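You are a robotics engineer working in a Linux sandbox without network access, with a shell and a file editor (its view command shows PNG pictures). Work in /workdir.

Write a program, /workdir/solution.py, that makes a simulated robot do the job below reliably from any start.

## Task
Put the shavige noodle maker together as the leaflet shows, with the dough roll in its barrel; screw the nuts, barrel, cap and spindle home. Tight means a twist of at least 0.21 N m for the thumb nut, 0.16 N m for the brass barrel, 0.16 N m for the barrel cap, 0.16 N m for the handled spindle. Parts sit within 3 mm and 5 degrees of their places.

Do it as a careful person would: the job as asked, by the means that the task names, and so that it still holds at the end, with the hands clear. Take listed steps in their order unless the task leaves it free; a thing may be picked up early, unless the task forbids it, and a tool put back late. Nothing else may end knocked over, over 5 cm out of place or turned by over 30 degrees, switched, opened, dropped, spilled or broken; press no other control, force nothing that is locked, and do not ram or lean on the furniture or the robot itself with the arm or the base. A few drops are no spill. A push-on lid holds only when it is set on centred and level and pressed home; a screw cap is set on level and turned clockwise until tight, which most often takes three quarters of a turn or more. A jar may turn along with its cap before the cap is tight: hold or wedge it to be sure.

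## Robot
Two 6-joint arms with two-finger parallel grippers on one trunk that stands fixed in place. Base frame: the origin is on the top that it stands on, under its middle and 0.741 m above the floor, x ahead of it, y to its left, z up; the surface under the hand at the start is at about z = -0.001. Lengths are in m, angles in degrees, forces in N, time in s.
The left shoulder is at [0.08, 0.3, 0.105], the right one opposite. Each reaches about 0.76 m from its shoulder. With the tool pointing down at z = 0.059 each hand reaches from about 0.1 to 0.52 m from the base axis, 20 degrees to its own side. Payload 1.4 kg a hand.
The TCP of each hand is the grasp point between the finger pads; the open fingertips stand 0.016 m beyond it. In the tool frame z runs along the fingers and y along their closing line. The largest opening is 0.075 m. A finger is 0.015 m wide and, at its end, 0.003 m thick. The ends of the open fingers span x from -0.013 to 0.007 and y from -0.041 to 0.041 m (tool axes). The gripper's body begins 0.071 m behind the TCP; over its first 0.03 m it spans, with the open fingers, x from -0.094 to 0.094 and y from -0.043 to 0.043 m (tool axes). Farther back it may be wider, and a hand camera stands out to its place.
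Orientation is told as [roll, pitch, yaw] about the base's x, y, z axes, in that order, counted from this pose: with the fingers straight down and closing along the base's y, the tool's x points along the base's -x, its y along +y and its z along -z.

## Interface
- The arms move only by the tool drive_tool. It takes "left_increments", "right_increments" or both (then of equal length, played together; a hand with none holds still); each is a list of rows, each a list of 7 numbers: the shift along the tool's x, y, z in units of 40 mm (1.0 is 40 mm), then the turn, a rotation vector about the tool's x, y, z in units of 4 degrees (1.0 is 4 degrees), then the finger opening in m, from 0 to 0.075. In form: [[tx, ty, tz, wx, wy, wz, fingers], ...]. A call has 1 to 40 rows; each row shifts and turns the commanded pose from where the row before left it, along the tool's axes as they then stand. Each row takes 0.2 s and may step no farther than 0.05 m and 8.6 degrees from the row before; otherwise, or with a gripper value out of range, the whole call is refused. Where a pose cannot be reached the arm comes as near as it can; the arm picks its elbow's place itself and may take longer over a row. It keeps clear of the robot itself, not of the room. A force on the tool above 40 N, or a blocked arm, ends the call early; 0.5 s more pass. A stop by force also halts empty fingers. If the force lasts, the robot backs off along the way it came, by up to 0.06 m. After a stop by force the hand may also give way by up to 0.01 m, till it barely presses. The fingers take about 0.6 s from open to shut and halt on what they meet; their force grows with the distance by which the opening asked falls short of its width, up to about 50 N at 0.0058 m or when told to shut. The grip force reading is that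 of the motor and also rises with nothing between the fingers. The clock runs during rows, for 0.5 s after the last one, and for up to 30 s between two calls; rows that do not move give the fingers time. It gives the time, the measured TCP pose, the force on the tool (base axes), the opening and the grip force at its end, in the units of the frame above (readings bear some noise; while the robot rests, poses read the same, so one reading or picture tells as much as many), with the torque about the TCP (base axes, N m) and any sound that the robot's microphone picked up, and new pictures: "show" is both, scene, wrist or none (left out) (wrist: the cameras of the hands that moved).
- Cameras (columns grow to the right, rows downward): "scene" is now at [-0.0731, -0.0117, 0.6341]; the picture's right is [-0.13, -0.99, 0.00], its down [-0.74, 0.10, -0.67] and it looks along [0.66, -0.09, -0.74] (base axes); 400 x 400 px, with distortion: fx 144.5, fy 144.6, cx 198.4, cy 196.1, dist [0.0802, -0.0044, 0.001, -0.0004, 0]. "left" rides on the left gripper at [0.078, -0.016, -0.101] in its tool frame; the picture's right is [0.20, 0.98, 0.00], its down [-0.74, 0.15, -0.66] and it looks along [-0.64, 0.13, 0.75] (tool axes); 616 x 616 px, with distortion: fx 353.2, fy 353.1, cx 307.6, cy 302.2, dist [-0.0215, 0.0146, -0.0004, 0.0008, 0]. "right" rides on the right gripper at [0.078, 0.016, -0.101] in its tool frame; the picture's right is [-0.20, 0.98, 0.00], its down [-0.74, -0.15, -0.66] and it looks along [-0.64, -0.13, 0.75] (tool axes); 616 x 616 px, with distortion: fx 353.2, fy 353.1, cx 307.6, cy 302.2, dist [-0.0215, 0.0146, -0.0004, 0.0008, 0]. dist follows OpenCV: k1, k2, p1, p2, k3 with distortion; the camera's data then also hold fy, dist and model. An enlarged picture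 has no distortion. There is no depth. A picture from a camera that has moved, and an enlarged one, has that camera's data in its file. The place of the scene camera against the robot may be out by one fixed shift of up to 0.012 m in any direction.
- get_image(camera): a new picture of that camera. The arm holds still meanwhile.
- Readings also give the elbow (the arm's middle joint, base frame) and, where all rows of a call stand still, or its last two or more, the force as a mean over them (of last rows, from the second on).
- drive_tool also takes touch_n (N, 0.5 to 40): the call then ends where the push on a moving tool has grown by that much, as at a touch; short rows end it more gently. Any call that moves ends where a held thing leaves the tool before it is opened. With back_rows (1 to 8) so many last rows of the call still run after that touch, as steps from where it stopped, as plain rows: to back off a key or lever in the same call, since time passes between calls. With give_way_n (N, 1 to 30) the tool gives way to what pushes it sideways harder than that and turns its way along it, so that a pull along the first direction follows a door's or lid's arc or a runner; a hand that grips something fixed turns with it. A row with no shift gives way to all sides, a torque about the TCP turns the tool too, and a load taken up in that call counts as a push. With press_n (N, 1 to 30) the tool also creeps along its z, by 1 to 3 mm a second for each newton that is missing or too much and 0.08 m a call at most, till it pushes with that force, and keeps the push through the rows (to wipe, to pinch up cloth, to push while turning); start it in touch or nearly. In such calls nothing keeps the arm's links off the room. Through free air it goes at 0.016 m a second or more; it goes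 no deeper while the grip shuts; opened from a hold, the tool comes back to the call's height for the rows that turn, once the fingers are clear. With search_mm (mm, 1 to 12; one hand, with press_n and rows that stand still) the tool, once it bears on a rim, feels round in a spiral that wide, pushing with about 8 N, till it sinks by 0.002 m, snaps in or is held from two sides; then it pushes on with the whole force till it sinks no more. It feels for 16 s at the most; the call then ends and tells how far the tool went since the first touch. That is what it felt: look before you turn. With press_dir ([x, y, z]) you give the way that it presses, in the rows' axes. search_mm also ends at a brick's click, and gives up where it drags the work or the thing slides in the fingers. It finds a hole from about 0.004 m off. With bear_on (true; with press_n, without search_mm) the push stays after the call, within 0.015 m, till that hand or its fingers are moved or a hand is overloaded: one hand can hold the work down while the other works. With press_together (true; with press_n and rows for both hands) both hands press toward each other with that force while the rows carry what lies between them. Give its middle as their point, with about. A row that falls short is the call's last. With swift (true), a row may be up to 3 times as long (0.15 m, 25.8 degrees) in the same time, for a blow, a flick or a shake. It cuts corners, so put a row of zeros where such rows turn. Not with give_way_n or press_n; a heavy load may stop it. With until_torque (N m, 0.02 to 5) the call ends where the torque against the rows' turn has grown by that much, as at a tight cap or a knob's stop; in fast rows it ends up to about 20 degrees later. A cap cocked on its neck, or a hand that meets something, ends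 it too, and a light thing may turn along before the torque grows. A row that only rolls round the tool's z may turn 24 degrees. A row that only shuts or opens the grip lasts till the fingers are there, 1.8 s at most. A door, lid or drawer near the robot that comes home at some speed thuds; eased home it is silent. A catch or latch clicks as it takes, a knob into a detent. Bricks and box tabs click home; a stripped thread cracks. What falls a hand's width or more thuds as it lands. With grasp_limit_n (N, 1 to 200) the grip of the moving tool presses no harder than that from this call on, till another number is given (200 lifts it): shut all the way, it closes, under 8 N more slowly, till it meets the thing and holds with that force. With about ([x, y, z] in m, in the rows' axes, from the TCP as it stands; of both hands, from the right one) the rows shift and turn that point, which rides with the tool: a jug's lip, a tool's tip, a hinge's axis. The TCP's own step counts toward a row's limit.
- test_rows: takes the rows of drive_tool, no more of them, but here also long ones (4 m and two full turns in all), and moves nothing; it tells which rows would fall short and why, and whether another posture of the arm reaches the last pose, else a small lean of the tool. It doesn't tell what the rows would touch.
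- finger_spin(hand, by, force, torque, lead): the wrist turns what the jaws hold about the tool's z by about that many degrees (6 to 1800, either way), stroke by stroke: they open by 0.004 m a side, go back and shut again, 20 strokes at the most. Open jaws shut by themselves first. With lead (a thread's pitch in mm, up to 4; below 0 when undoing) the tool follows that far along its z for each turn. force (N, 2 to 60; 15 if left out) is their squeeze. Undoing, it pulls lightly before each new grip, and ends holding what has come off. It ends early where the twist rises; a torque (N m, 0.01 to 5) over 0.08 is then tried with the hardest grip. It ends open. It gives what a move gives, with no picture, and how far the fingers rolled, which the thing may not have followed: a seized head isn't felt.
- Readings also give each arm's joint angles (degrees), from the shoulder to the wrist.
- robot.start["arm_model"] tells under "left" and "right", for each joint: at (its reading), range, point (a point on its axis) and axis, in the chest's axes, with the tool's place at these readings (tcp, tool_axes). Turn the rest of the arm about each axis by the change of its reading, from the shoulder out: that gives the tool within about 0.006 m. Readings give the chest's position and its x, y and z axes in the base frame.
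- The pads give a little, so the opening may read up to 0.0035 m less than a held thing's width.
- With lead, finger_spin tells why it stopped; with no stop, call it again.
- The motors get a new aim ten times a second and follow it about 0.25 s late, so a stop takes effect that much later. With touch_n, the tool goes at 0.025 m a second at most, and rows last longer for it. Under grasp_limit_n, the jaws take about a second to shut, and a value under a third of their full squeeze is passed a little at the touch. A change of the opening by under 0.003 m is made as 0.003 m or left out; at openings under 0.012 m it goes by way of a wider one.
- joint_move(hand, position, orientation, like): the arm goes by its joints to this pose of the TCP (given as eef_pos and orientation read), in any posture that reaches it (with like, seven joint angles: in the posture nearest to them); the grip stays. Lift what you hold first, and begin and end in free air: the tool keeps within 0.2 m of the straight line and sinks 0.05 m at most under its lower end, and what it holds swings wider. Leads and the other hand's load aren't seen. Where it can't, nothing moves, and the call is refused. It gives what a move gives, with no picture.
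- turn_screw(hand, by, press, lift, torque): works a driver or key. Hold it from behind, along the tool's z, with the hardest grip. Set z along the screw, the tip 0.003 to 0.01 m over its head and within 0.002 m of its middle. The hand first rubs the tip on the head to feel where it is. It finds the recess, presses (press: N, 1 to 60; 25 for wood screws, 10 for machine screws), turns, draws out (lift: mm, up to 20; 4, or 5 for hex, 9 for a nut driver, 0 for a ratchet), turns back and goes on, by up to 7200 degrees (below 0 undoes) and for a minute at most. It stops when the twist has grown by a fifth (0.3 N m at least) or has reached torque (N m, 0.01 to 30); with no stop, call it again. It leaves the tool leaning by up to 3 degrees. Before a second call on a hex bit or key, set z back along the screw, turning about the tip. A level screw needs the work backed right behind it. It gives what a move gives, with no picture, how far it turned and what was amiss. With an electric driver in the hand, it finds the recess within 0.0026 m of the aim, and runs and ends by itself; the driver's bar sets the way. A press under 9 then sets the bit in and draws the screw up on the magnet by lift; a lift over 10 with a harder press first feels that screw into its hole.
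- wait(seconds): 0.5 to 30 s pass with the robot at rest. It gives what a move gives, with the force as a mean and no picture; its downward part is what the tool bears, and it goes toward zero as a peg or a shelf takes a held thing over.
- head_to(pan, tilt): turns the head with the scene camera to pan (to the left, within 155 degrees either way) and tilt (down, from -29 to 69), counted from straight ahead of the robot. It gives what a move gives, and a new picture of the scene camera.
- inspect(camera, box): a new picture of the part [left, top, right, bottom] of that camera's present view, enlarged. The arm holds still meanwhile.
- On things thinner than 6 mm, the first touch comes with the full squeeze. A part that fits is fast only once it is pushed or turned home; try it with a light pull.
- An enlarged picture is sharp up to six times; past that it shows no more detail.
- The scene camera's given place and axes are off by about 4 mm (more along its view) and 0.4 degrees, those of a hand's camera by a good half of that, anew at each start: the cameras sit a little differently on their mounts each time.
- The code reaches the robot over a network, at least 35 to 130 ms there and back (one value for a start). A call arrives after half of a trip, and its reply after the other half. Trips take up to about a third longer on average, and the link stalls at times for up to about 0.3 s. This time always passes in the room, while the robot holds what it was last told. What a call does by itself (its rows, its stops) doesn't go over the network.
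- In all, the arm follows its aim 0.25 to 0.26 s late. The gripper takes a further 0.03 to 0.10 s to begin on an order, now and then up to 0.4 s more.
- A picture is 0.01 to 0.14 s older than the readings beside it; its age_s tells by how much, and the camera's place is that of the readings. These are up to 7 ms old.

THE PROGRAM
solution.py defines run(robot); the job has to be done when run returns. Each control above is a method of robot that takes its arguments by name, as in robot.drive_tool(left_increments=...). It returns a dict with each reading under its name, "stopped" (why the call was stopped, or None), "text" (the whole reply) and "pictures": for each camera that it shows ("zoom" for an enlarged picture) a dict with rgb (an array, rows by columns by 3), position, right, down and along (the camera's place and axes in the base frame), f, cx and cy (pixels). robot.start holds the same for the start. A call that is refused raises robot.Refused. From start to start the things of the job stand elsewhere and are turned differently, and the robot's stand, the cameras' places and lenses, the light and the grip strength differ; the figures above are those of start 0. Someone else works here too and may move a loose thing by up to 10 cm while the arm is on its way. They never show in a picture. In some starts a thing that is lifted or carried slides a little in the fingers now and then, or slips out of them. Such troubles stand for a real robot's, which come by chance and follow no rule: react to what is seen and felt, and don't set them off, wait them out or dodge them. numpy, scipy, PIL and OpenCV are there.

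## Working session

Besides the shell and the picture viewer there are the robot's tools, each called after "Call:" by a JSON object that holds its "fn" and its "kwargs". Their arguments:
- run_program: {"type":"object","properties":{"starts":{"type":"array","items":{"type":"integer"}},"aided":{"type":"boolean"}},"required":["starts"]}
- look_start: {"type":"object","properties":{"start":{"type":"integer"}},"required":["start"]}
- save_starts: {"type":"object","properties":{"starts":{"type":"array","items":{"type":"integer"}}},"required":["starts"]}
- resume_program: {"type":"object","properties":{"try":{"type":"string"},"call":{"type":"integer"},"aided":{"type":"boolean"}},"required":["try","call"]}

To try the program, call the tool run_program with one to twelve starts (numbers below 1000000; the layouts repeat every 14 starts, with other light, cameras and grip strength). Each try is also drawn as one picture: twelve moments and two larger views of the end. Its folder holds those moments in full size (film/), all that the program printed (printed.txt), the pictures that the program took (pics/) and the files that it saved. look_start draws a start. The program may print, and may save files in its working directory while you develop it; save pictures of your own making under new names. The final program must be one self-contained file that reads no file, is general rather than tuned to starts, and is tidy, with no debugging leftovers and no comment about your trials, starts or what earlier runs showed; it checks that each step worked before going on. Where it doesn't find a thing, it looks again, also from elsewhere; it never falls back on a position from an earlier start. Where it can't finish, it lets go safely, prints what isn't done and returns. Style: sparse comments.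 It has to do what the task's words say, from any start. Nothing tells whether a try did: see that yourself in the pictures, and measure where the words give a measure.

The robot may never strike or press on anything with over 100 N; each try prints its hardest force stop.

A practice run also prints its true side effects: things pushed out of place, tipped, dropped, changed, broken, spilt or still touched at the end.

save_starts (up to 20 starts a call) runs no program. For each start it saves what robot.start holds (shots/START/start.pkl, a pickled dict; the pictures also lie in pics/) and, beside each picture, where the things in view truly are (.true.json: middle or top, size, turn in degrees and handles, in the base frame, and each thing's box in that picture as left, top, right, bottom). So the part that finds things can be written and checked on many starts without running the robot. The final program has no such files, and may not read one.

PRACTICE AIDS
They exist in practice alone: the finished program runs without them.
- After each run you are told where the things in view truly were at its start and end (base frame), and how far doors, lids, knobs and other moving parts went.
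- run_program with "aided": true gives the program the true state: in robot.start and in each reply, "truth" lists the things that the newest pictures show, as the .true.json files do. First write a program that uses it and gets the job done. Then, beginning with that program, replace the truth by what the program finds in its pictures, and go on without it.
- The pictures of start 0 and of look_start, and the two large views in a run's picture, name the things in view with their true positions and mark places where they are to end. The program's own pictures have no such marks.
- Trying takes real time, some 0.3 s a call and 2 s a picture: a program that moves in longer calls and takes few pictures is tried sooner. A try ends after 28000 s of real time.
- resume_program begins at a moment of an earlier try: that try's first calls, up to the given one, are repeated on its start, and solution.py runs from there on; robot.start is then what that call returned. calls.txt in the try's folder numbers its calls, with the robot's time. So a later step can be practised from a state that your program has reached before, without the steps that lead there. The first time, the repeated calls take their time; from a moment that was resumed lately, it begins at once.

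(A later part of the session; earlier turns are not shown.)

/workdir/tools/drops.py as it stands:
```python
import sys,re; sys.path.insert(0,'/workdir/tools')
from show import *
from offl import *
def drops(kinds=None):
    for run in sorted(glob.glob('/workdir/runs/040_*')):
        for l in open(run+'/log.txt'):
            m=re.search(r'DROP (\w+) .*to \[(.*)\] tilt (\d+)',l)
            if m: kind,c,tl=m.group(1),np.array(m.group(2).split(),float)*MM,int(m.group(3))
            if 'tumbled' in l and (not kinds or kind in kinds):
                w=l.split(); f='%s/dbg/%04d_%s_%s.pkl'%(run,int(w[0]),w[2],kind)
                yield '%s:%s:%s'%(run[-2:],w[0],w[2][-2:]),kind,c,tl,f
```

```bash
cd /workdir && cat dev/o_job.py dev/devtools.py
```

```text
from n_screw import *

# In the leaflet's order: the part, the one it is sighted against, the height of its seat over the base,
# the heights over that seat at which it enters and is let go, and the pitch of its thread (mm).
STEPS = ([("cup", "base", 12, 4, 0, 0)] + 3 * [("leg", "base", 12, 83, 0, 0)] + [("collar", "base", 72, 23, 0, 0)]
         + 3 * [("nut", "base", 80, 15, 7.5, 1.25)]
         + [("sieve", "collar", 88, 4, 0, 0), ("barrel", "collar", 80, 20, 6, 3), ("dough", "barrel", 100, 55, 33, 0),
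            ("piston", "barrel", 136, 19, 0, 0), ("cap", "barrel", 143, 12, 9, 3), ("spindle", "cap", 164, 20, 16, 4)])


class Job(Screwing):
    """The whole assembly, step by step."""

    def __init__(self, robot):
        super().__init__(robot)
        self.done, self.part, self.place = 0, None, None

    def prepare(self):
        """Find the base, calibrate the arms on it and find the parts."""
        for _ in range(2):
            self.things, self.built, self.sightings, self.scene_fix = list(self.plates), [], [], np.eye(4)
            self.take_stock(self.overview(), ["base"])
            self.map_clutter()
            self.seek(["base"], afresh=False)
            self.sight_base(None, self.plan, spread(8, 2))
            for arm in self.arms:
                self.make_way(arm)
                self.calibrate(arm)
            if all(arm.ready for arm in self.arms):
                break
        self.things = self.plates + self.built
        self.plan.pose, self.plan.table = self.scene_fix @ self.plan.pose, self.table
        self.take_stock(self.plan, LOOKS)
        self.map_clutter()
        self.seek(BANDS, afresh=False)

    def goal(self, kind, seat, mouth, let_go):
        poses = shifted(seat, Z * (let_go + 3 * MM)) @ spins(120 if kind == "collar" else 10)
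        station = self.station(kind, poses, mouth + 0.007 - let_go, [self.part])
        if kind == "spindle":
            outward = np.array([heading(seat[:3, 3] - arm.chain.points[0]) for arm in self.arms])
            askew = wrap(heading(poses[:, :3, 0].T) - outward[:, None] - 25 * DEG, np.pi)
            twisted = np.max([np.roll(station.costs, k, 1) for k in range(4)], 0)
            return Station(poses, twisted + (askew[..., None] / (30 * DEG)) ** 4)
        return station

    def fetch(self, kind, height, mouth, let_go):
        """Get a part into a hand that can fit it, and choose its place on the base; gives the arm."""
        self.place = None
        for _ in range(7):
            for thing in [t for t in self.things if not t.sure and t not in self.built]:
                self.lose(thing)
            self.seek([kind], self.refuted[-1].centre if self.refuted else None)
            parts = [t for t in self.things if t.kind == kind and t not in self.built]
            seats = [self.base.pose @ shifted(T, Z * height) for T in (STUDS if LOOKS[kind][0] > 1 else [np.eye(4)])]
            seats = [s for s in seats if all(norm(t.pose[:3, 3] - s[:3, 3]) > 0.02 for t in self.built if t.kind == kind)]
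            starts, goals = [self.rest(p, p.pose) for p in parts], [self.goal(kind, s, mouth, let_go) for s in seats]
            costs = np.minimum([[(start.best + goal.best).min() for goal in goals] for start in starts], 50)
            i, j = min(zip(*linear_sum_assignment(costs)), key=lambda ij: (parts[ij[0]] is not self.part, costs[ij]))
            side, hold, station = self.next_move(parts[i], starts[i], goals[j])
            arm, self.part, parts[i].pose = self.arms[side], parts[i], starts[i].pose(side, hold)
            self.pick(arm, self.part, hold)
            if station is goals[j]:
                self.place = inv(self.base.pose) @ shifted(station.pose(side, hold), -Z * (let_go + 3 * MM))
                return arm
            self.set_down(arm, station.pose(side, hold))
        raise Trouble("the %s does not come to hand" % kind)

    def off_seat(self):
        return inv(self.base.pose @ self.place) @ self.part.pose

    def confirm(self, arm, guide, rest):
        """Gives the arm that sees the part in its place, at most that high over its seat; looks twice if need be."""
        part, expected = self.part, inv(self.base.pose) @ self.part.pose
        for slant in (50 * DEG, 25 * DEG):
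            arm = arm or self.hover(part.centre, slant)
            part.pose = self.base.pose @ expected
            if arm and self.gauge(arm, part, guide, 90):
                off, loose = self.off_seat(), 3 if part in self.built or part.kind == "dough" else 1
                self.log("off seat", part.kind, off[:3, 3] / MM, tilt(off) / DEG)
                if max(norm(off[:2, 3]), off[2, 3] - rest) < 2.5 * MM * loose and tilt(off) < 4 * DEG * loose:
                    return arm
            arm = None
        return None

    def step(self, kind, guide, *sizes):
        height, mouth, let_go, pitch = np.multiply(sizes, MM)
        guide, rest, arm = next(t for t in self.built if t.kind == guide), let_go * (pitch > 0), None
        self.shift(self.built, self.level())
        if self.place is not None and norm(self.off_seat()[:2, 3]) < 0.02:
            if self.part not in self.built:
                self.part.pose = self.base.pose @ shifted(self.place, Z * rest)
            arm = self.confirm(None, guide, rest)
        del self.built[self.done + 1:]
        if not arm:
            arm = self.fetch(kind, height, mouth, let_go)
            self.insert(arm, guide, self.base.pose @ self.place, mouth, let_go)
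            self.part.pose = self.base.pose @ shifted(self.place, Z * rest)
            arm = self.confirm(arm, guide, rest)
            if not arm:
                self.place = None
                raise Trouble("the %s does not sit right" % kind)
            self.part.pose[2, 3] += rest - pitch / 12 * (kind == "spindle") - self.off_seat()[2, 3]
        self.built.append(self.part)
        if pitch:
            self.screw(arm, self.part, guide, self.place, pitch)
        if kind != "spindle":
            self.part.pose = self.base.pose @ self.place
        self.done, self.part, self.place, self.shunned = self.done + 1, None, None, []

    def put_away(self, arm):
        part, side = arm.load, self.arms.index(arm)
        for tilts in ((0, 90) if part.kind != "spindle" else (90,), (0, 180)):
            station = min(self.stops(part, tilts), key=lambda s: s.best[side, part.hold] + 3 * tilt(s.poses[0]))
            if station.best[side, part.hold] < np.inf:
                return self.set_down(arm, station.pose(side, part.hold))
        raise Trouble("there is no place to put the %s down" % part.kind)

    def find_work(self):
        """Look for the base, with all that is on it, from above."""
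        plan = self.glance(self.base.pose[:3, 3])
        if plan:
            solids = [Group(t.solids, inv(self.base.pose) @ t.pose) for t in self.built]
            guesses = self.level() @ frame(R=rot(np.outer(np.arange(-56, 57, 8) * DEG, Z)))
            fit = locate(solids, guesses, spread((40, 40, 1), (0.3, 0.3, 4)), [plan], keep=6)
            self.log("work", fit.score, gap(self.base.pose, fit.pose) / TWIST)
            if fit.score > 0.4:
                self.shift(self.built, fit.pose)

    def recover(self):
        """Empty the hands, back them off and make sure of where the work stands."""
        for arm in self.arms:
            if arm.load and not grips(arm, arm.load, arm.load.width):
                arm.unload()
            if arm.gape and not arm.load:
                arm.open(arm.gape)
            if self.clearance(arm, arm.q[None], self.hand(arm), [arm.load]) < 0.01:
                self.withdraw(arm)
            if arm.load:
                self.put_away(arm)
        if self.built and not self.base.sure:
            self.find_work()

    def persist(self, tries, action, *args):
        for attempt in range(1, tries + 1):
            try:
                if attempt > 1:
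                    self.recover()
                return action(*args)
            except (Trouble, self.robot.Refused) as trouble:
                self.log("TROUBLE", trouble)
                if attempt == tries:
                    raise

    def raise_hands(self):
        for arm in self.arms:
            over = arm.chain.points[0] * (1, 1, 0) + (0.32, 0, 0.27)
            arm.follow([arm.chain.inverse(frame(over, grip_axes(0, 35 * DEG)))])

    def clear_hands(self):
        for arm in self.arms:
            if arm.load or arm.gape:
                raise Trouble("the %s hand still holds on" % arm.side)
            self.park(arm)

    def assemble(self):
        self.persist(2, self.raise_hands)
        self.persist(3, self.prepare)
        self.save("0")
        for step in STEPS:
            self.log("STEP", self.done, step[0])
            self.persist(7, self.step, *step)
            self.save(str(self.done))


def run(robot):
    job = Job(robot)
    for stage in (job.assemble, lambda: job.persist(4, job.clear_hands)):
        try:
            stage()
        except (Trouble, robot.Refused) as trouble:
            print("Stopped: %s." % trouble)
    if job.done < len(STEPS):
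        print("Not done: %s." % ", ".join(step[0] for step in STEPS[job.done:]))
    else:
        print("The noodle maker is put together.")
import os, time, pickle
from d_vision import *
np.set_printoptions(precision=2, suppress=True, linewidth=200)
U = np.r_[[MM] * 3, [DEG] * 3]


class Rec:
    """robot wrapper: counts calls, logs (pictures as png refs are in pics/)"""
    def __init__(s, robot):
        s.r = robot; s.start = robot.start; s.Refused = robot.Refused; s.n = 0; s.t = 0; s.truth = []; s.real = 0; s.last = robot.start
        s.f = open('calls.log', 'w')
    def __getattr__(s, n):
        if n.startswith('__'): raise AttributeError(n)
        def f(**k):
            s.n += 1; t = time.time()
            r = getattr(s.r, n)(**k); s.real += time.time() - t
            s.t = r.get('time', s.t); s.truth = r.get('truth') or s.truth; s.last = r
            extra = [l for l in r['text'].split('\n') if not l.startswith(('time', 'left_', 'right_', 'chest', 'head', 'left joints', 'right joints', 'truth'))]
            print(s.n, s.t, n, {a: (len(b) if a.endswith('increments') else b) for a, b in k.items()}, r.get('stopped'), ' | '.join(extra)[:300], file=s.f, flush=True)
            return r
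        return f


def overlay(view, bodies, sz=420, gamma=.7):
    ls = [Outline(s, T, view, 7) for s, T in bodies]; px = np.vstack([l.pixels for l in ls] + [np.zeros((0, 2))])
    H, W = view.rgb.shape[:2]; s = sz / max(W, H)
    im = cv2.resize((255 * (view.rgb / 255.) ** gamma).astype(np.uint8), None, fx=s, fy=s, interpolation=cv2.INTER_AREA)
    for l, c in zip(ls, [(255, 0, 0), (0, 255, 0), (0, 255, 255), (255, 0, 255)] * 20):
        for u in (l.pixels + .5) * s - .5: cv2.circle(im, tuple(np.round(u * 16).astype(int)), 9, c, -1, cv2.LINE_AA, 4)
    return im


class Debug:
    def log(self, *a):
        with open('log.txt', 'a') as f:
            print('%d %.0fs' % (self.robot.n, self.robot.t), *[round(float(x), 2) if isinstance(x, (float, np.floating)) else x for x in a], file=f)
    def debug(self, tag, view, things, fit):
        os.makedirs('dbg', exist_ok=True)
        first = things[0]; rel = [(t.kind, inv(first.pose) @ t.pose) for t in things]
        others = [(t.kind, t.pose) for t in self.things if t not in things and norm(t.pose[:3, 3] - first.pose[:3, 3]) < .2]
        name = 'dbg/%04d_%s_%s' % (self.robot.n, tag, first.kind)
        self.log('  ', tag, first.kind, 'score %.2f seen %.2f' % (fit.score, fit.seen), gap(first.pose, fit.pose) / U)
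        pickle.dump(dict(jpg=cv2.imencode('.jpg', view.rgb, [cv2.IMWRITE_JPEG_QUALITY, 97, cv2.IMWRITE_JPEG_SAMPLING_FACTOR, cv2.IMWRITE_JPEG_SAMPLING_FACTOR_444])[1], f=view.f, centre=view.centre, pose=view.pose,
                         screens=[T for _, T in view.screens], rel=rel, others=others, guess=first.pose, fit=fit.pose, score=fit.score, truth=self.robot.truth), open(name + '.pkl', 'wb'))
    def save(self, name):
        r = self.robot; self.log('SAVE', name)
        for o in [self] + self.arms: o.robot = None
        self.calls = r.n
        pickle.dump(self.__dict__, open('state_%s.pkl' % name, 'wb'))
        for o in [self] + self.arms: o.robot = r
    def restore(self, robot, path):
        self.__dict__.update(pickle.load(open(path, 'rb'))); robot.n = self.calls
        for o in [self] + self.arms: o.robot = robot
        for t in self.things: t.__dict__.update({k: v for k, v in type(t)(t.kind, t.pose).__dict__.items() if k in ('solids', 'skin', 'middle', 'reach') or k not in t.__dict__})
    def debug_plan(self, plan):
        os.makedirs('dbg', exist_ok=True); im = plan.rgb.copy()
        for t in self.things:
            for u in Outline(t.solids, t.pose, plan, 4).pixels.round().astype(int): im[u[1], u[0]] = (255, 0, 0)
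        r, c = np.nonzero(plan.valid[::8, ::8]); cv2.imwrite('dbg/%04d_plan.jpg' % self.robot.n, im[r.min() * 8:r.max() * 8, c.min() * 8:c.max() * 8, ::-1])
        pickle.dump((cv2.imencode('.jpg', plan.rgb, [cv2.IMWRITE_JPEG_QUALITY, 97, cv2.IMWRITE_JPEG_SAMPLING_FACTOR, cv2.IMWRITE_JPEG_SAMPLING_FACTOR_444])[1], plan.f, plan.table, plan.pose, np.packbits(plan.valid), [(t.kind, t.pose) for t in self.things]), open('dbg/%04d.plan' % self.robot.n, 'wb'))


def watch(Arm):
    """log aim - motors after every send"""
    send = Arm.send
    def spy(self, aims, **o):
        try: return send(self, aims, **o)
        finally:
            if hasattr(self.robot, 'f'):
                a = np.asarray(aims)[-1]
                print('    lag', (a - self.motors) / DEG, gap(self.chain.forward(self.motors), self.chain.forward(a)) / U, 'q', (self.motors / DEG).round(), 'F', self.force, file=self.robot.f, flush=True)
    Arm.send = spy
```

```bash
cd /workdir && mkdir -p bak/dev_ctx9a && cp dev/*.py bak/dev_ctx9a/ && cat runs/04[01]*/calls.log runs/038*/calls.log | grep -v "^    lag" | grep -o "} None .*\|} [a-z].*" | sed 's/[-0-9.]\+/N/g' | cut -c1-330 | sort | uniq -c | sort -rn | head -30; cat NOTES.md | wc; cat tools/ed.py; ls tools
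```

```text
   3930 } None 
   2332 } None N times; it has an f, cx and cy of its own
    159 } None stops so far: N, the hardest at N N
    148 } None taken
     28 } None heard: thud
     20 } stopped in row N (right hand): the torque grew by the amount asked; the commanded pose is now the measured one stopped in row N (right hand): the torque grew by the amount asked; the commanded pose is now the measured one
     10 } None right hand out of reach, approached as far as the arm can: row N (row N: the arm would meet the robot's body; short by N m and N degrees)
      6 } stopped in row N (left hand): the torque grew by the amount asked; the commanded pose is now the measured one stopped in row N (left hand): the torque grew by the amount asked; the commanded pose is now the measured one
      2 } stopped in row N (right hand): the held thing left the tool; the commanded pose is now the measured one stops so far: N, the hardest at N N | stopped in row N (right hand): the held thing left the tool; the commanded pose is now the measured one
      2 } stopped in row N (right hand): the held thing left the tool; the commanded pose is now the measured one stopped in row N (right hand): the held thing left the tool; the commanded pose is now the measured one
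      2 } None right hand out of reach, approached as far as the arm can: row N (row N: joint N at its end (N is at the shoulder); short by N m and N degrees)
      2 } None left hand out of reach, approached as far as the arm can: row N (row N: the arm would meet the robot's body; short by N m and N degrees)
      1 } stopped in row N (right hand): the force on the tool passed its limit at N N (the readings are from after the stop); the commanded pose is now the measured one stops so far: N, the hardest at N N | stopped in row N (right hand): the force on the tool passed its limit at N N (the readings are from after the stop); the commanded
      1 } stopped in row N (left hand): the held thing left the tool; the commanded pose is now the measured one stopped in row N (left hand): the held thing left the tool; the commanded pose is now the measured one
      1 } None right hand out of reach, approached as far as the arm can: row N (row N: the arm can't take that pose from this posture; short by N m and N degrees)
      1 } None left hand out of reach, approached as far as the arm can: row N (row N: joint N at its end (N is at the shoulder); short by N m and N degrees)
     30     873    5151
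def sub(f,a,b):
    f='/workdir/dev/'+f.replace('dev/',''); s=open(f).read(); assert a in s,(f,a); open(f,'w').write(s.replace(a,b))
def between(f,a,b,new):
    f='/workdir/dev/'+f.replace('dev/',''); s=open(f).read(); i=s.index(a); j=s.index(b,i+1) if b else len(s); open(f,'w').write(s[:i]+new+s[j:])
ac.sh
ar.sh
drops.py
dry.py
ed.py
enters.py
errfit.py
errfit2.py
guard.py
ident.py
last.sh
lm.py
mont.py
par.sh
plans.py
show.py
sol_dev.py
tumble.py
worlds.py
```

```bash
cd /workdir && cat tools/dry.py; cat tools/par.sh; cat dev/fake.py; cat tools/ar.sh tools/ac.sh
```

```text
# dry run of the whole job on the kinematic stand-in with perfect vision
import sys,traceback; sys.path.insert(0,'/workdir/dev')
from offl import *
class F: pass
class Dry(Job):
    def look(s,*a): return None
    def match(s,t,view,prior,guesses=(),anchor=None,thorough=0):
        f=F(); f.pose=t.pose.copy(); f.score=f.seen=1.; return f
    def pick(s,arm,part,n): s.robot.grip=s.holds[part.kind].widths[n]-.001; super().pick(arm,part,n)
    def embrace(s,arc,*a): s.robot.grip=arc.band[2]*MM-.001; super().embrace(arc,*a)
    def tighten(s,arc,kind,pitch): arc.arm.shut(50); arc.sweep(arc.yaw-20*DEG,.7,pitch); arc.strain(.4); return True
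Arm.FRICTION=Arm.PLAY=np.zeros(6)
for l in map(int,sys.argv[1:]):
    t0=time.time(); s=world(Dry,l); out=[]
    s.log=lambda *a: a[0]=='move' and (abs(a[5])>35 or a[2]=='stop') and out.append('%s%s %s l%d'%(a[1][:4],'*' if a[2]=='stop' else '','LR'[a[3]],a[5])) or a[0]=='wrench' and out.append(str(np.round(a[2:])))
    for k,p in (('sieve',(.143,-.377)),('piston',(.138,-.402))):
        if s.missing([k]): s.things.append(Thing(k,frame((*p,s.table))))
    try:
        for st in STEPS: s.step(*st)
        s.clear_hands()
    except Exception: print(traceback.format_exc()[-900:])
    print(l,' | '.join(out),'cpu %.0fs sim %.0fs calls %d'%(time.time()-t0,s.robot.t,s.robot.n))
#!/bin/bash
# par.sh script : run script on layouts 0-13 in two processes
export OMP_NUM_THREADS=1 OPENBLAS_NUM_THREADS=1
python $1 0 1 2 3 4 5 6 > /tmp/p0.txt 2>&1 &
python $1 7 8 9 10 11 12 13 > /tmp/p1.txt 2>&1; wait; cat /tmp/p0.txt /tmp/p1.txt
"""Offline stand-in: kinematic robot without pictures."""
from i_sight import *
import pickle
class Fake:
    class Refused(Exception): pass
    def __init__(s,layout):
        s.start=pickle.load(open('/workdir/shots/%d/start.pkl'%layout,'rb')); s.state={k:v for k,v in s.start.items() if k.startswith(('left_','right_'))}; s.n=0; s.t=0; s.truth=[]
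    def drive_tool(s,**k):
        s.n+=1
        for side in ('left','right'):
            rows=k.get(side+'_increments')
            if not rows: continue
            T=frame(s.state[side+'_eef_pos'],Rotation.from_euler('xyz',s.state[side+'_orientation'],degrees=True).as_matrix()@DOWN)
            m=3 if k.get('swift') else 1
            for r in np.array(rows):
                assert norm(r[:3])*.04<=.05*m and norm(r[3:6])*4<=8.6*m and 0<=r[6]<=.075
                T=T@frame(r[:3]*.04,rot(r[3:6]*4*DEG))
            s.t+=.2*len(rows)+.6
            s.state[side+'_eef_pos']=T[:3,3]; s.state[side+'_orientation']=Rotation.from_matrix(T[:3,:3]@DOWN).as_euler('xyz',degrees=True); s.state[side+'_width']=r[6] if r[6] else getattr(s,'grip',0)
        return dict(s.state,stopped=None,text='')
    def joint_move(s,**k): return dict(s.state,stopped=None,text='')
# ar.sh run from to [exclude-regex]
awk -v a=$2 -v b=$3 '$1+0>=a && $1+0<=b' /workdir/runs/$1/log.txt | grep -v -E "${4:-^$}" | sed 's/  */ /g' | cut -c1-${W:-150}
awk -v a=$2 -v b=$3 '/^[0-9]/{n=$1+0} n>=a && n<=b' /workdir/runs/$1/calls.log | grep -v inspect | sed "s/  */ /g; s/_increments//; s/drive_tool //" | cut -c1-${W:-210}
```

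```bash
cd /workdir && cat dev/offl.py; grep -h "out of reach" runs/03[6-9]*/calls.log | cut -c1-260; cat tools/guard.py | head -60
```

```text
import importlib, glob, os
globals().update(vars(importlib.import_module(sorted(os.path.basename(f)[:-3] for f in glob.glob('/workdir/dev/?_*.py'))[-1])))
from devtools import *
from fake import Fake
from aid import KIND, all_truth
def plan(l):
    d=glob.glob('/workdir/runs/03[01]_start%d'%l)[0]; f,c,p,v=pickle.load(open(d+'/over.pkl','rb')); P=Plan(p[:3,3],-.004); P.rgb=cv2.imread(d+'/over.png')[...,::-1].copy()
    P.valid=np.unpackbits(v).reshape(800,2000)>0
    return P.finish()
class Quiet:
    def log(s,*a): pass
    debug=debug_plan=save=log
def world(Cls,l):
    s=type('W',(Quiet,Cls),{})(Fake(l)); th,s.clutter,s.corner,s.table=pickle.load(open('/workdir/v/world%d.pkl'%l,'rb'))
    s.things=[Thing(k,T) for k,T in th]; s.built=[t for t in s.things if t.kind=='base']
    s.base.pose=frame(s.base.pose[:3,3],rot(Z*heading(s.base.pose[:3,0])))
    d=glob.glob('/workdir/runs/03[01]_start%d'%l)[0]; f,c,p,v=pickle.load(open(d+'/over.pkl','rb')); s.plan=Plan(p[:3,3],-.004); s.plan.valid=np.unpackbits(v).reshape(800,2000)>0
    for a in s.arms: a.follow([np.array([-128,32,38,80,90,0])*DEG])
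    return s
463 835.0 drive_tool {'right_increments': 1} None right hand out of reach, approached as far as the arm can: row 1 (row 1: the arm can't take that pose from this posture; short by 0.0 m and 4.0 degrees)
548 955.2 drive_tool {'right_increments': 1} None right hand out of reach, approached as far as the arm can: row 1 (row 1: the arm can't take that pose from this posture; short by 0.0 m and 5.0 degrees)
269 447.3 drive_tool {'right_increments': 1} None right hand out of reach, approached as far as the arm can: row 1 (row 1: the arm can't take that pose from this posture; short by 0.0 m and 3.0 degrees)
416 737.0 drive_tool {'right_increments': 6} None right hand out of reach, approached as far as the arm can: row 4 (row 4: the arm would meet the robot's body; short by 0.012 m and 0.0 degrees)
563 1222.1 drive_tool {'right_increments': 5} None right hand out of reach, approached as far as the arm can: row 3 (row 3: the arm would meet the robot's body; short by 0.007 m and 0.0 degrees)
571 1248.4 drive_tool {'left_increments': 7} None left hand out of reach, approached as far as the arm can: row 3 (row 3: the arm would meet the robot's body; short by 0.011 m and 1.0 degrees)
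579 1274.4 drive_tool {'right_increments': 5} None right hand out of reach, approached as far as the arm can: row 3 (row 3: the arm would meet the robot's body; short by 0.003 m and 0.0 degrees)
584 1278.0 drive_tool {'right_increments': 1} None right hand out of reach, approached as far as the arm can: row 1 (row 1: the arm would meet the robot's body; short by 0.019 m and 2.0 degrees)
586 1286.7 drive_tool {'right_increments': 40} None right hand out of reach, approached as far as the arm can: row 33 (row 33: joint 4 at its end (1 is at the shoulder); short by 0.012 m and 2.0 degrees)
587 1287.9 drive_tool {'right_increments': 10} None right hand out of reach, approached as far as the arm can: row 2 (row 2: joint 4 at its end (1 is at the shoulder); short by 0.023 m and 3.0 degrees)
import sys,re,collections; sys.path.insert(0,'/workdir/dev')
from offl import *
def data(st):
    out=pickle.load(open('/workdir/runs/041_start%d/probe.pkl'%st,'rb')); Q=[];W=[];OK=[]; c=collections.Counter()
    for s,q,w,t in out:
        m=re.search(r'\(row (\d+): ([^;(]*)',t)
        if 'every' in t: k=25
        else: k=int(m.group(1)); c[m.group(2)]+=1
        if k<25 and 'body' in m.group(2): Q.append(q[k]);W.append(w);OK.append(False)
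        Q.append(q[k-1]);W.append(w);OK.append(True)
    return np.array(Q),np.array(W),np.array(OK),c
if __name__=='__main__':
  rows=[]
  for st in (6,7):
    w=world(Job,st); arm=w.arms[st%2]; Q,W,OK,c=data(st); print(c)
    for wd in (.025,.075):
        q=Q[W==wd]; hand=arm.hull.hand(wd); links=arm.hull.balls(q,hand); b=links[5]; nl=len(arm.hull.lens)
        nf=len(hand)-len(PALM_DOTS)-nl
        parts=dict(fing=b[:,:nf],palm=b[:,nf:-nl],cam=b[:,-nl:-9],brk=b[:,-9:-2],mot=b[:,-2:],l4=links[4],l3=links[3],l2=links[2],l1=links[1])
        tg=dict(polefoot=POLE[:3],pole=POLE[3:],foot=links[0][:,:3],shoulder=links[0][:,3:],upper=links[1][:,1:],fore=links[2],l3=links[3])
        D={a+'-plate':np.min([(pl.solids[1].distance(apply(inv(pl.pose),p[...,:3]))-p[...,3]).min(1) for pl in w.plates],0) for a,p in parts.items() if a!='l1'}
        D.update({a+'-'+k:apart(p,v) for a,p in parts.items() for k,v in tg.items() if not(a in('l2','l1') and 'pole' not in k or a in('l4','l3','mot','brk','palm','fing') and k in('fore','l3'))})
        K=list(D); M=np.array([D[k] for k in K])/MM
        rows+=[(K[i],m,o) for i,m,o in zip(M.argmin(0),M.min(0),OK[W==wd])]
  for key in sorted({r[0] for r in rows}):
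    a=sorted(r[1] for r in rows if r[0]==key and r[2]); b=sorted(r[1] for r in rows if r[0]==key and not r[2])
    print(key,'ok',len(a),np.percentile(a,[0,5,20]).round() if a else '','bad',len(b),np.percentile(b,[20,50,80,95,100]).round() if b else '')
```

```bash
cd /workdir && python tools/guard.py 2>&1 | cut -c1-160; sh tools/ar.sh 038_start6 556 600 "held|target|arrived" | head -40
```

```text
Counter({"the arm would meet the robot's body": 625, 'the arm would meet the other arm': 27})
Counter({"the arm would meet the robot's body": 592, 'the arm would meet the other arm': 27})
brk-foot ok 3 [-34. -34. -34.] bad 5 [-38. -31. -20. -15. -13.]
brk-plate ok 12 [-12.  -9.   1.] bad 11 [-5.  1. 13. 18. 20.]
brk-pole ok 3 [-43. -43. -42.] bad 3 [-35. -30. -26. -24. -24.]
brk-polefoot ok 0  bad 1 [-42. -42. -42. -42. -42.]
cam-foot ok 10 [-44. -42. -30.] bad 3 [-16. -16. -15. -14. -14.]
cam-fore ok 353 [13. 27. 36.] bad 0 
cam-l3 ok 1555 [53. 62. 73.] bad 0 
cam-plate ok 138 [-27.  -9.   5.] bad 38 [-14.  -0.  10.  18.  23.]
cam-pole ok 72 [-47. -38. -18.] bad 9 [-41. -39. -31. -30. -29.]
cam-polefoot ok 29 [-41. -36. -30.] bad 14 [-43. -33.  -1.   8.  13.]
cam-shoulder ok 400 [-16. -11.  -6.] bad 174 [-18. -13.  -7.   9.  23.]
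cam-upper ok 300 [-14.  -9.  -3.] bad 139 [-15. -10.  -5.  -0.  17.]
fing-foot ok 50 [-41. -35. -26.] bad 72 [-31. -20. -12.  -3.  -2.]
fing-plate ok 347 [-13. -11.  -4.] bad 217 [-11.  -5.   8.  23.  42.]
fing-pole ok 251 [-40. -38. -29.] bad 83 [-38. -33. -23. -13.  -4.]
fing-polefoot ok 104 [-41. -26. -21.] bad 76 [-36. -28. -13.  -0.  23.]
fing-shoulder ok 278 [-18. -13.  -4.] bad 142 [-21. -12.   0.   8.  22.]
fing-upper ok 5 [32. 41. 66.] bad 0 
l2-plate ok 16 [25. 38. 64.] bad 0 
l2-pole ok 378 [-66. -54.  -7.] bad 47 [-58. -46. -23.   8.  28.]
l2-polefoot ok 2 [55. 56. 58.] bad 3 [-23. -19. -12.  -9.  -8.]
l3-plate ok 18 [-35. -22.  36.] bad 6 [-25. -13.  -6.   4.   8.]
l3-pole ok 104 [-76. -66. -49.] bad 29 [-63. -51. -35.  -1.   6.]
l3-polefoot ok 20 [-43. -40. -24.] bad 11 [-46. -43.  -9.  -5.  -4.]
l3-shoulder ok 286 [ 3. 17. 33.] bad 1 [14. 14. 14. 14. 14.]
l3-upper ok 5 [100. 101. 105.] bad 0 
l4-foot ok 1 [1. 1. 1.] bad 1 [-20. -20. -20. -20. -20.]
l4-plate ok 36 [-37. -29. -19.] bad 23 [-32. -23. -15.  -6.   3.]
l4-pole ok 6 [-61. -58. -49.] bad 7 [-65. -49. -43. -42. -42.]
l4-polefoot ok 2 [-35. -34. -30.] bad 3 [-49. -34. -33. -32. -32.]
l4-shoulder ok 48 [-12.  -9.  -4.] bad 17 [-17. -15.  -2.   6.   9.]
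mot-foot ok 0  bad 1 [-28. -28. -28. -28. -28.]
mot-plate ok 11 [-7. -7. -3.] bad 7 [-22.  -6.  -5.  -3.  -3.]
mot-pole ok 8 [-53. -51. -46.] bad 2 [-53. -51. -50. -50. -50.]
mot-polefoot ok 2 [-21. -18.  -9.] bad 0 
mot-shoulder ok 7 [-8. -7. -4.] bad 2 [-11.  -7.  -4.  -3.  -2.]
palm-foot ok 12 [-41. -38. -35.] bad 12 [-34. -25. -10.  -8.  -8.]
palm-plate ok 36 [-12. -11.  -5.] bad 20 [-11.  -7.   4.  17.  17.]
palm-pole ok 18 [-40. -39. -34.] bad 10 [-39. -38. -34. -33. -33.]
palm-polefoot ok 2 [-7. -6. -5.] bad 1 [-8. -8. -8. -8. -8.]
palm-shoulder ok 72 [-7.  0. 11.] bad 27 [-6.  4.  9. 19. 29.]
556 1198s gauge nut score 0.85 seen 1.00 [-0.57 -0.13 0.89 0.14 0.57 0. ]
556 1198s height 0.85
556 1198s SAVE 7
556 1198s STEP 7 nut
556 1198s move nut goal 1 lean 30.0 27.0 cost 2.81 0.23 1.24 0.0
562 1220s check nut score 0.72 seen 1.00 [-2.22 -1.66 0.4 -0.26 0.17 0. ]
563 1222s TROUBLE the right arm did not get where it was sent
563 1222s move nut goal 0 lean -22.5 27.0 cost 1.42 0.23 2.97 0.0
570 1247s check nut score 0.83 seen 0.96 [ 0.55 1.93 0.98 0.02 -0.2 0. ]
571 1248s TROUBLE the left arm did not get where it was sent
571 1248s move nut goal 1 lean 30.0 27.0 cost 8.26 0.23 1.24 0.0
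578 1273s check nut score 0.74 seen 1.00 [-0.7 -1.94 -1.25 -0.04 0.3 -0. ]
580 1274s check nut score 0.68 seen 1.00 [ 0.32 -0.35 -0.22 0.09 0.02 -0. ]
580 1274s miss [ 1.22 -1.19 -25.22 -0.49 0.21 -0.08]
581 1276s miss [ 0.34 4.51 -6.05 -1.66 0.34 0.44]
582 1276s miss [ 0.43 -1.04 -24.98 -0.25 0.24 -0.2 ]
583 1277s miss [ 0.91 5.37 -8.82 -0.35 0.07 0.04]
584 1278s TROUBLE the fingers do not get around the nut
587 1288s TROUBLE the right arm did not get where it was sent
```

```bash
cd /workdir && cat tools/ident.py tools/plans.py; cat tools/tumble.py; ls runs/040_start*/dbg/*.plan | wc -l; ls -d runs/040*
```

```text
from drops import *
rng=np.random.default_rng(0)
class S(Quiet,Sight): pass
s=S.__new__(S); res={}
for name,kind,c,tl,f in drops(sys.argv[1:]):
    d,v,_=get(f); t0=time.time()
    k=.5; v=View(cv2.resize(v.rgb,None,fx=k,fy=k,interpolation=cv2.INTER_AREA),v.f*k,(v.centre+.5)*k-.5,v.pose,v.screens[:3])
    p=c+rng.normal(0,.005,3)*(1,1,0); th=Thing(kind,frame(p)); s.things=[th]; out=[]
    tb=pickle.load(open(f.split('/dbg')[0]+'/state_0.pkl','rb'))['table'] if name[:2] not in res else res[name[:2]]; res[name[:2]]=tb
    for tilt_ in (0,)+TILTS[kind]:
        G=[resting(kind,tilt_,y) for y in range(0,360 if tilt_%180 else PERIODS.get(kind,1),10)]
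        G=[shifted(g,(p-apply(g,th.middle))*(1,1,0)+Z*tb) for g in G]
        fit=s.match(th,v,spread((8,8,3),(2,2,5*(len(G)>1))),G,thorough=True)
        out.append(((fit.score-.3)*fit.length**.5,fit.score,tilt_,norm(apply(fit.pose,th.middle)-c)/MM))
    out.sort(reverse=True); ok=abs(out[0][2]-tl)<25 and out[0][3]<(22 if kind=='collar' else 8)
    print(name,kind,tl,'' if ok else 'WRONG',' '.join('%d:%.1f/%.2f'%(o[2],o[0],o[1]) for o in out[:2]),'%.0fs'%(time.time()-t0),end='; ',flush=True)
import sys,glob; sys.path.insert(0,'/workdir/dev'); sys.path.insert(0,'/workdir/tools')
from offl import *
def load_plan(f):
    j,ff,tb,pose,valid,th=pickle.load(open(f,'rb')); P=Plan(pose[:3,3],tb); P.f=ff; P.pose=pose
    P.rgb=cv2.imdecode(j,1); P.valid=np.unpackbits(valid).reshape(800,2000)>0
    return P.finish(),[Thing(k,T) for k,T in th]
# which tumbled poses can the planner bring to the goal?
import sys,traceback; sys.path.insert(0,'/workdir/dev')
from offl import *
l=int(sys.argv[1]); s=world(Job,l)
for k,st in enumerate(STEPS):
    kind,guide,*sz=st; height,mouth,let_go,pitch=np.multiply(sz,MM)
    part=next(t for t in s.things if t.kind==kind and t not in s.built)
    n=sum(t.kind==kind for t in s.built)
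    seat=s.base.pose@shifted(STUDS[n] if LOOKS[kind][0]>1 else np.eye(4),Z*height)
    if n==0 and (len(sys.argv)<3 or kind in sys.argv):
        goal=s.goal(kind,seat,mouth,let_go); c=part.centre*(1,1,0)+Z*s.table
        for tl in TILTS[kind]:
            out=[]
            for yaw in (0,90,180,270)[:4 if tl<180 else 1]:
                p=resting(kind,tl,yaw); part.pose=shifted(p,c-apply(p,part.middle)*(1,1,0)); t=time.time()
                s.log=lambda *a: out.append('%s l%d w%d c%.0f+%.0f+%.0f+%.0f %.0fs'%(a[2],a[5],a[6],*a[8:12],time.time()-t))
                try: s.next_move(part,s.rest(part,part.pose),goal)
                except Trouble: out.append('NONE(start %.0f)'%s.rest(part,part.pose).best.min())
            print(kind,tl,' | '.join(out),flush=True)
    part.pose=seat; s.built.append(part)
29
runs/040_start11
runs/040_start12
runs/040_start13
runs/040_start14
runs/040_start16
runs/040_start19
```

```bash
cd /workdir && sh tools/ar.sh 038_start7 660 760 "arrived" | cut -c1-110 | head -120
```

```text
660 1139s target barrel score 0.74 seen 0.30 [-0.39 1.21 0.15 -0.1 0.04 -0. ]
660 1139s gauge cap score 0.85 seen 1.00 [ 0.13 0.43 -0.05 -0.03 0.33 0. ]
660 1139s height 0.18
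660 1139s SAVE 13
660 1139s STEP 13 spindle
660 1139s move spindle stop 1 lean 150.0 16.6 cost 1.96 3.14 0.52 22.69
666 1168s check spindle score 0.61 seen 0.85 [ 6.57 -1.94 -0.91 -1.53 0.01 -1.2 ]
668 1170s check spindle score 0.57 seen 0.98 [-0.49 -2.7 -1.12 0.85 -2.46 -0.11]
668 1170s miss [-1.02 -3.9 -3.48 0.68 -2.24 -0.29]
669 1172s miss [ 0.57 -1.9 -0.16 -0.42 -2.07 0.14]
670 1172s miss [-1.37 0.41 -0.13 0.3 -1.66 0.17]
671 1174s shut 15.1
674 1182s held spindle score 0.46 seen 0.88 [ 0.04 -0.57 4.69 0.96 1.24 0.31]
675 1184s set down [ 0.44 1.54 -1.18 0.55 -0.29 0.18]
679 1188s check spindle score 0.55 seen 0.85 [-0.96 -2.23 -0.95 -3.57 0.49 -0.42]
679 1188s move spindle goal 1 lean 67.5 12.0 cost 1.62 3.06 8.08 0.0
681 1197s check spindle score 0.61 seen 0.62 [ 0.03 -1.64 -4.35 -0.75 -2.58 0.52]
683 1199s check spindle score 0.53 seen 0.64 [ 1.13 3.1 6.15 2.05 4.13 -0.7 ]
683 1199s miss [ 2.88 2.87 3.45 2.31 3.8 -0.57]
684 1200s miss [-1.76 -1.77 1.17 -0.79 1.09 0.75]
685 1201s miss [-1.26 -0.08 0.01 -0.93 0.43 0.71]
686 1202s shut 11.2
691 1210s held spindle score 0.70 seen 0.40 [ 5.4 0.42 0.35 0.44 -4.23 0.31]
691 1210s target cap score 0.74 seen 0.91 [ 0.39 0.81 -0.59 0.12 0.04 -0. ]
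696 1213s held spindle score 0.60 seen 0.48 [-6.19 -0.17 0.2 -0.4 5.22 -0.97]
696 1213s target cap score 0.77 seen 0.96 [-0.2 0.21 0.1 -0.11 -0.01 0. ]
696 1213s align [ 7.79 2.67 2.8 1. -5.89 -0. ]
698 1214s held spindle score 0.63 seen 0.37 [ 6.3 0.6 0.31 0.69 -5.35 0.88]
698 1214s target cap score 0.76 seen 1.00 [-0.41 0.59 0.17 0.04 0.04 0. ]
698 1214s align [-5.19 1.16 2.24 0.14 4.54 0. ]
700 1215s held spindle score 0.65 seen 0.40 [-6.21 -0.18 0.24 -0.41 5.3 -0.95]
700 1215s target cap score 0.75 seen 0.96 [ 0.27 -0.93 0.03 -0.07 -0.06 -0. ]
700 1215s align [ 7.17 2.42 2.86 0.69 -5.27 0. ]
702 1216s held spindle score 0.64 seen 0.40 [ 6.35 0.38 0.25 0.57 -5.45 1.34]
702 1216s target cap score 0.76 seen 1.00 [-0.34 0.97 -0.09 0.03 0.06 0. ]
702 1216s align [-4.81 2.03 1.5 0.16 4.66 0. ]
704 1217s held spindle score 0.63 seen 0.40 [-1.71 -0.19 -0.61 0.2 0.45 -0.64]
704 1217s target cap score 0.78 seen 0.98 [ 0.3 -0.75 -0.23 -0.01 -0.04 -0. ]
704 1217s align [ 3.11 1.63 2.35 -0.01 -0.51 0. ]
706 1218s held spindle score 0.65 seen 0.42 [-3.99 -0.02 0.89 -0.65 4.49 -0.42]
706 1218s target cap score 0.78 seen 1.00 [ 0.28 -0.02 0.17 -0. -0. -0. ]
706 1218s align [ 4.77 -0.08 1.05 0.82 -4.46 0. ]
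708 1219s held spindle score 0.63 seen 0.42 [-0.11 -0.98 -0.09 -0.58 0.07 1.09]
708 1219s target cap score 0.77 seen 1.00 [-0.45 0.65 0.08 0.04 0.04 0. ]
708 1219s align [ 0.88 1.74 0.36 1. -0.59 -0. ]
710 1220s held spindle score 0.67 seen 0.40 [ 5.98 1.08 0.1 1.08 -5.3 0.41]
710 1220s target cap score 0.73 seen 1.00 [-0.03 -0. 0.05 0.03 0.06 0. ]
710 1220s align [-5.71 -1.22 2.19 -0.71 4.72 0.01]
712 1220s held spindle score 0.68 seen 0.42 [-6.27 -0.18 0.34 -0.51 5.53 -1.19]
712 1220s target cap score 0.78 seen 1.00 [ 0.19 -0.73 -0.09 -0.07 -0.12 0. ]
712 1220s align [ 6.11 1.14 -1.31 0.49 -4.82 0. ]
714 1221s held spindle score 0.65 seen 0.42 [ 0.72 -0.28 0.02 -0.14 -0.58 0.47]
714 1221s target cap score 0.77 seen 1.00 [-0.26 0.99 0.15 0.05 0.04 0. ]
714 1221s align [ 0.95 1.66 0.17 0.34 -0.16 -0. ]
716 1222s held spindle score 0.64 seen 0.40 [ 5.37 1.1 0.27 0.98 -4.59 0.24]
716 1222s target cap score 0.77 seen 1.00 [-0.09 -0.48 -0.27 -0.09 0.02 0. ]
716 1222s align [-5.78 -1.95 -1.11 -1.15 4.71 -0. ]
718 1223s held spindle score 0.66 seen 0.42 [-6.51 -1.19 0.15 -1.04 5.51 -0.15]
718 1223s target cap score 0.78 seen 1.00 [ 0.25 -0.43 0.04 0.01 -0.03 -0. ]
718 1223s align [ 6.71 2.31 -0.9 1.29 -4.94 0. ]
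720 1224s held spindle score 0.65 seen 0.40 [ 6.43 1.45 0.4 1.26 -5.44 0.11]
720 1224s target cap score 0.76 seen 1.00 [-0.26 0.78 -0.28 0.02 0.03 0. ]
720 1224s align [-4.99 0.5 -1.74 -0.91 5.18 -0. ]
722 1225s held spindle score 0.67 seen 0.42 [-6.45 -1.16 0.11 -1.01 5.45 -0.08]
722 1225s target cap score 0.77 seen 1.00 [ 0.09 -0.49 0.43 -0.03 -0.02 -0. ]
722 1225s align [ 7.23 2.56 -1.27 0.86 -4.81 0. ]
723 1226s TROUBLE the spindle will not line up
726 1242s held spindle score 0.60 seen 0.42 [-0.1 -0.91 -1.99 -0.34 -1.98 0.6 ]
727 1244s set down [-4.22 -3.78 -0.97 -0.96 1.18 -0.03]
730 1246s check spindle score 0.56 seen 0.70 [ 3.93 3.37 1.52 1.18 0.65 -1.08]
730 1246s move spindle goal 1 lean 90.0 12.0 cost 0.85 3.12 14.07 0.0
732 1264s check spindle score 0.62 seen 0.93 [ 0.73 0.42 -2.12 0.83 -2.01 0.29]
734 1266s check spindle score 0.67 seen 0.74 [0.04 0.69 0.09 0.06 0.01 0.03]
734 1266s miss [1.01 0.84 1.51 0.25 0.09 0.08]
735 1268s miss [0.16 0.45 1.16 0.25 0.31 0.83]
736 1268s miss [ 0.15 0.08 -0.91 -0.11 0.44 0.58]
737 1270s shut 11.2
742 1278s held spindle score 0.71 seen 0.60 [-0.27 -0.22 -0.31 -0. 0.44 -0.68]
742 1278s target cap score 0.79 seen 0.68 [ 1.47 1.45 0.16 -0.02 -0.14 0. ]
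744 1279s held spindle score 0.72 seen 0.50 [ 4.83 1.17 0.02 1.16 -4.26 0.68]
744 1279s target cap score 0.79 seen 0.89 [ 0.07 -0.02 0.21 -0.07 -0.15 0. ]
744 1279s align [-4.23 0.28 4.78 -0.05 3.83 -0.01]
746 1280s held spindle score 0.71 seen 0.52 [ 0.8 0.26 0.05 0.29 -1.03 0.08]
746 1280s target cap score 0.78 seen 0.83 [-0.55 -0.1 -0.39 0.05 0.15 0. ]
746 1280s align [0.17 2.51 3.06 0.81 1.47 0. ]
748 1281s held spindle score 0.70 seen 0.52 [-0.06 -0.04 -0. -0.04 0.05 0.01]
748 1281s target cap score 0.76 seen 0.84 [ 0.21 -0.55 0.12 -0.08 -0.04 0. ]
748 1281s align [0.82 0.8 3.12 0.67 0.53 0. ]
750 1282s held spindle score 0.70 seen 0.52 [-0.03 -0. -0.03 0. 0.02 -0.01]
750 1282s target cap score 0.75 seen 0.82 [-0.28 0.21 -0.26 0.05 0.08 0. ]
750 1282s align [0.62 0.68 2.36 0.66 0.68 0. ]
752 1283s held spindle score 0.62 seen 0.61 [ 0.41 0.06 -0.07 0.1 -0.44 0.08]
752 1283s target cap score 0.78 seen 0.76 [-0.05 0.18 0.2 0.03 0.02 0. ]
752 1283s align [-0.92 -0.48 -1.24 0.06 1.81 -0. ]
754 1284s held spindle score 0.70 seen 0.52 [-0.39 -0.07 0.08 -0.11 0.43 -0.07]
754 1284s target cap score 0.77 seen 0.81 [-0.07 0.13 -0.05 -0.02 -0.03 0. ]
754 1284s align [1.29 1.64 1.92 0.6 0.68 0. ]
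756 1285s held spindle score 0.69 seen 0.54 [ 0.1 0.07 0.01 0.05 -0.08 -0.03]
756 1285s target cap score 0.77 seen 0.80 [ 0.23 -0.15 0.21 -0.02 -0.02 0. ]
756 1285s align [ 0.32 0.78 1.24 0.57 1.1 -0. ]
758 1286s held spindle score 0.68 seen 0.55 [ 0.45 0.07 -0.05 0.09 -0.45 0.08]
758 1286s target cap score 0.80 seen 0.79 [-0.14 0.23 -0.17 0.07 0.05 0. ]
758 1286s align [-0.14 0.41 1.06 0.27 1.49 0. ]
760 1286s held spindle score 0.69 seen 0.52 [-0.53 -0.14 0.09 -0.16 0.53 -0.05]
760 1286s target cap score 0.77 seen 0.84 [ 0.55 -0.57 0.25 -0.18 -0.14 0. ]
760 1286s enter [ 0.46 -0.29 0.17 0.3 0.64 -0. ] [ 0.2 -1. 2.4]
```

```bash
cd /workdir && cat tools/show.py | head -40; python tools/show.py 038_start7 3 520 '0696_held*' '0698_held*' '0700_held*' '0742_held*' '0744_held*' '0748_held*'
```

```text
# show.py run cols size pattern... : overlays of debug fits -> v/a.png
import sys,glob,pickle,os; sys.path.insert(0,'/workdir/dev'); sys.path.insert(0,'/workdir/tools')
from f_body import *
from devtools import overlay, U
from lm import mont
def get(f):
    d=pickle.load(open(f,'rb')); sc=[(s,T) for s,T in zip([FINGERS[-1],FINGERS[1],PALM]*2,d['screens'])]
    v=View(cv2.imdecode(d['jpg'],1),d['f'],d['centre'],d['pose'],sc+[(SHAPES[k],T) for k,T in d['others']])
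    return d,v,[Group(SHAPES[k],T) for k,T in d['rel']]
if __name__=='__main__':
    raw='raw' in sys.argv; fs=[f for p in sys.argv[4:] for f in sorted(glob.glob(f'/workdir/runs/{sys.argv[1]}/dbg/*{p}*.pkl'))]; ims=[]
    fs=fs[:int(os.environ.get('N',24))]
    for f in fs:
        d,v,s=get(f); ims.append(overlay(v,[] if raw else [(s,d['fit'])],int(sys.argv[3])))
    mont(ims,int(sys.argv[2]),int(sys.argv[3]),[f.split('/')[-3][9:]+' '+os.path.basename(f)[:-4] for f in fs])
```

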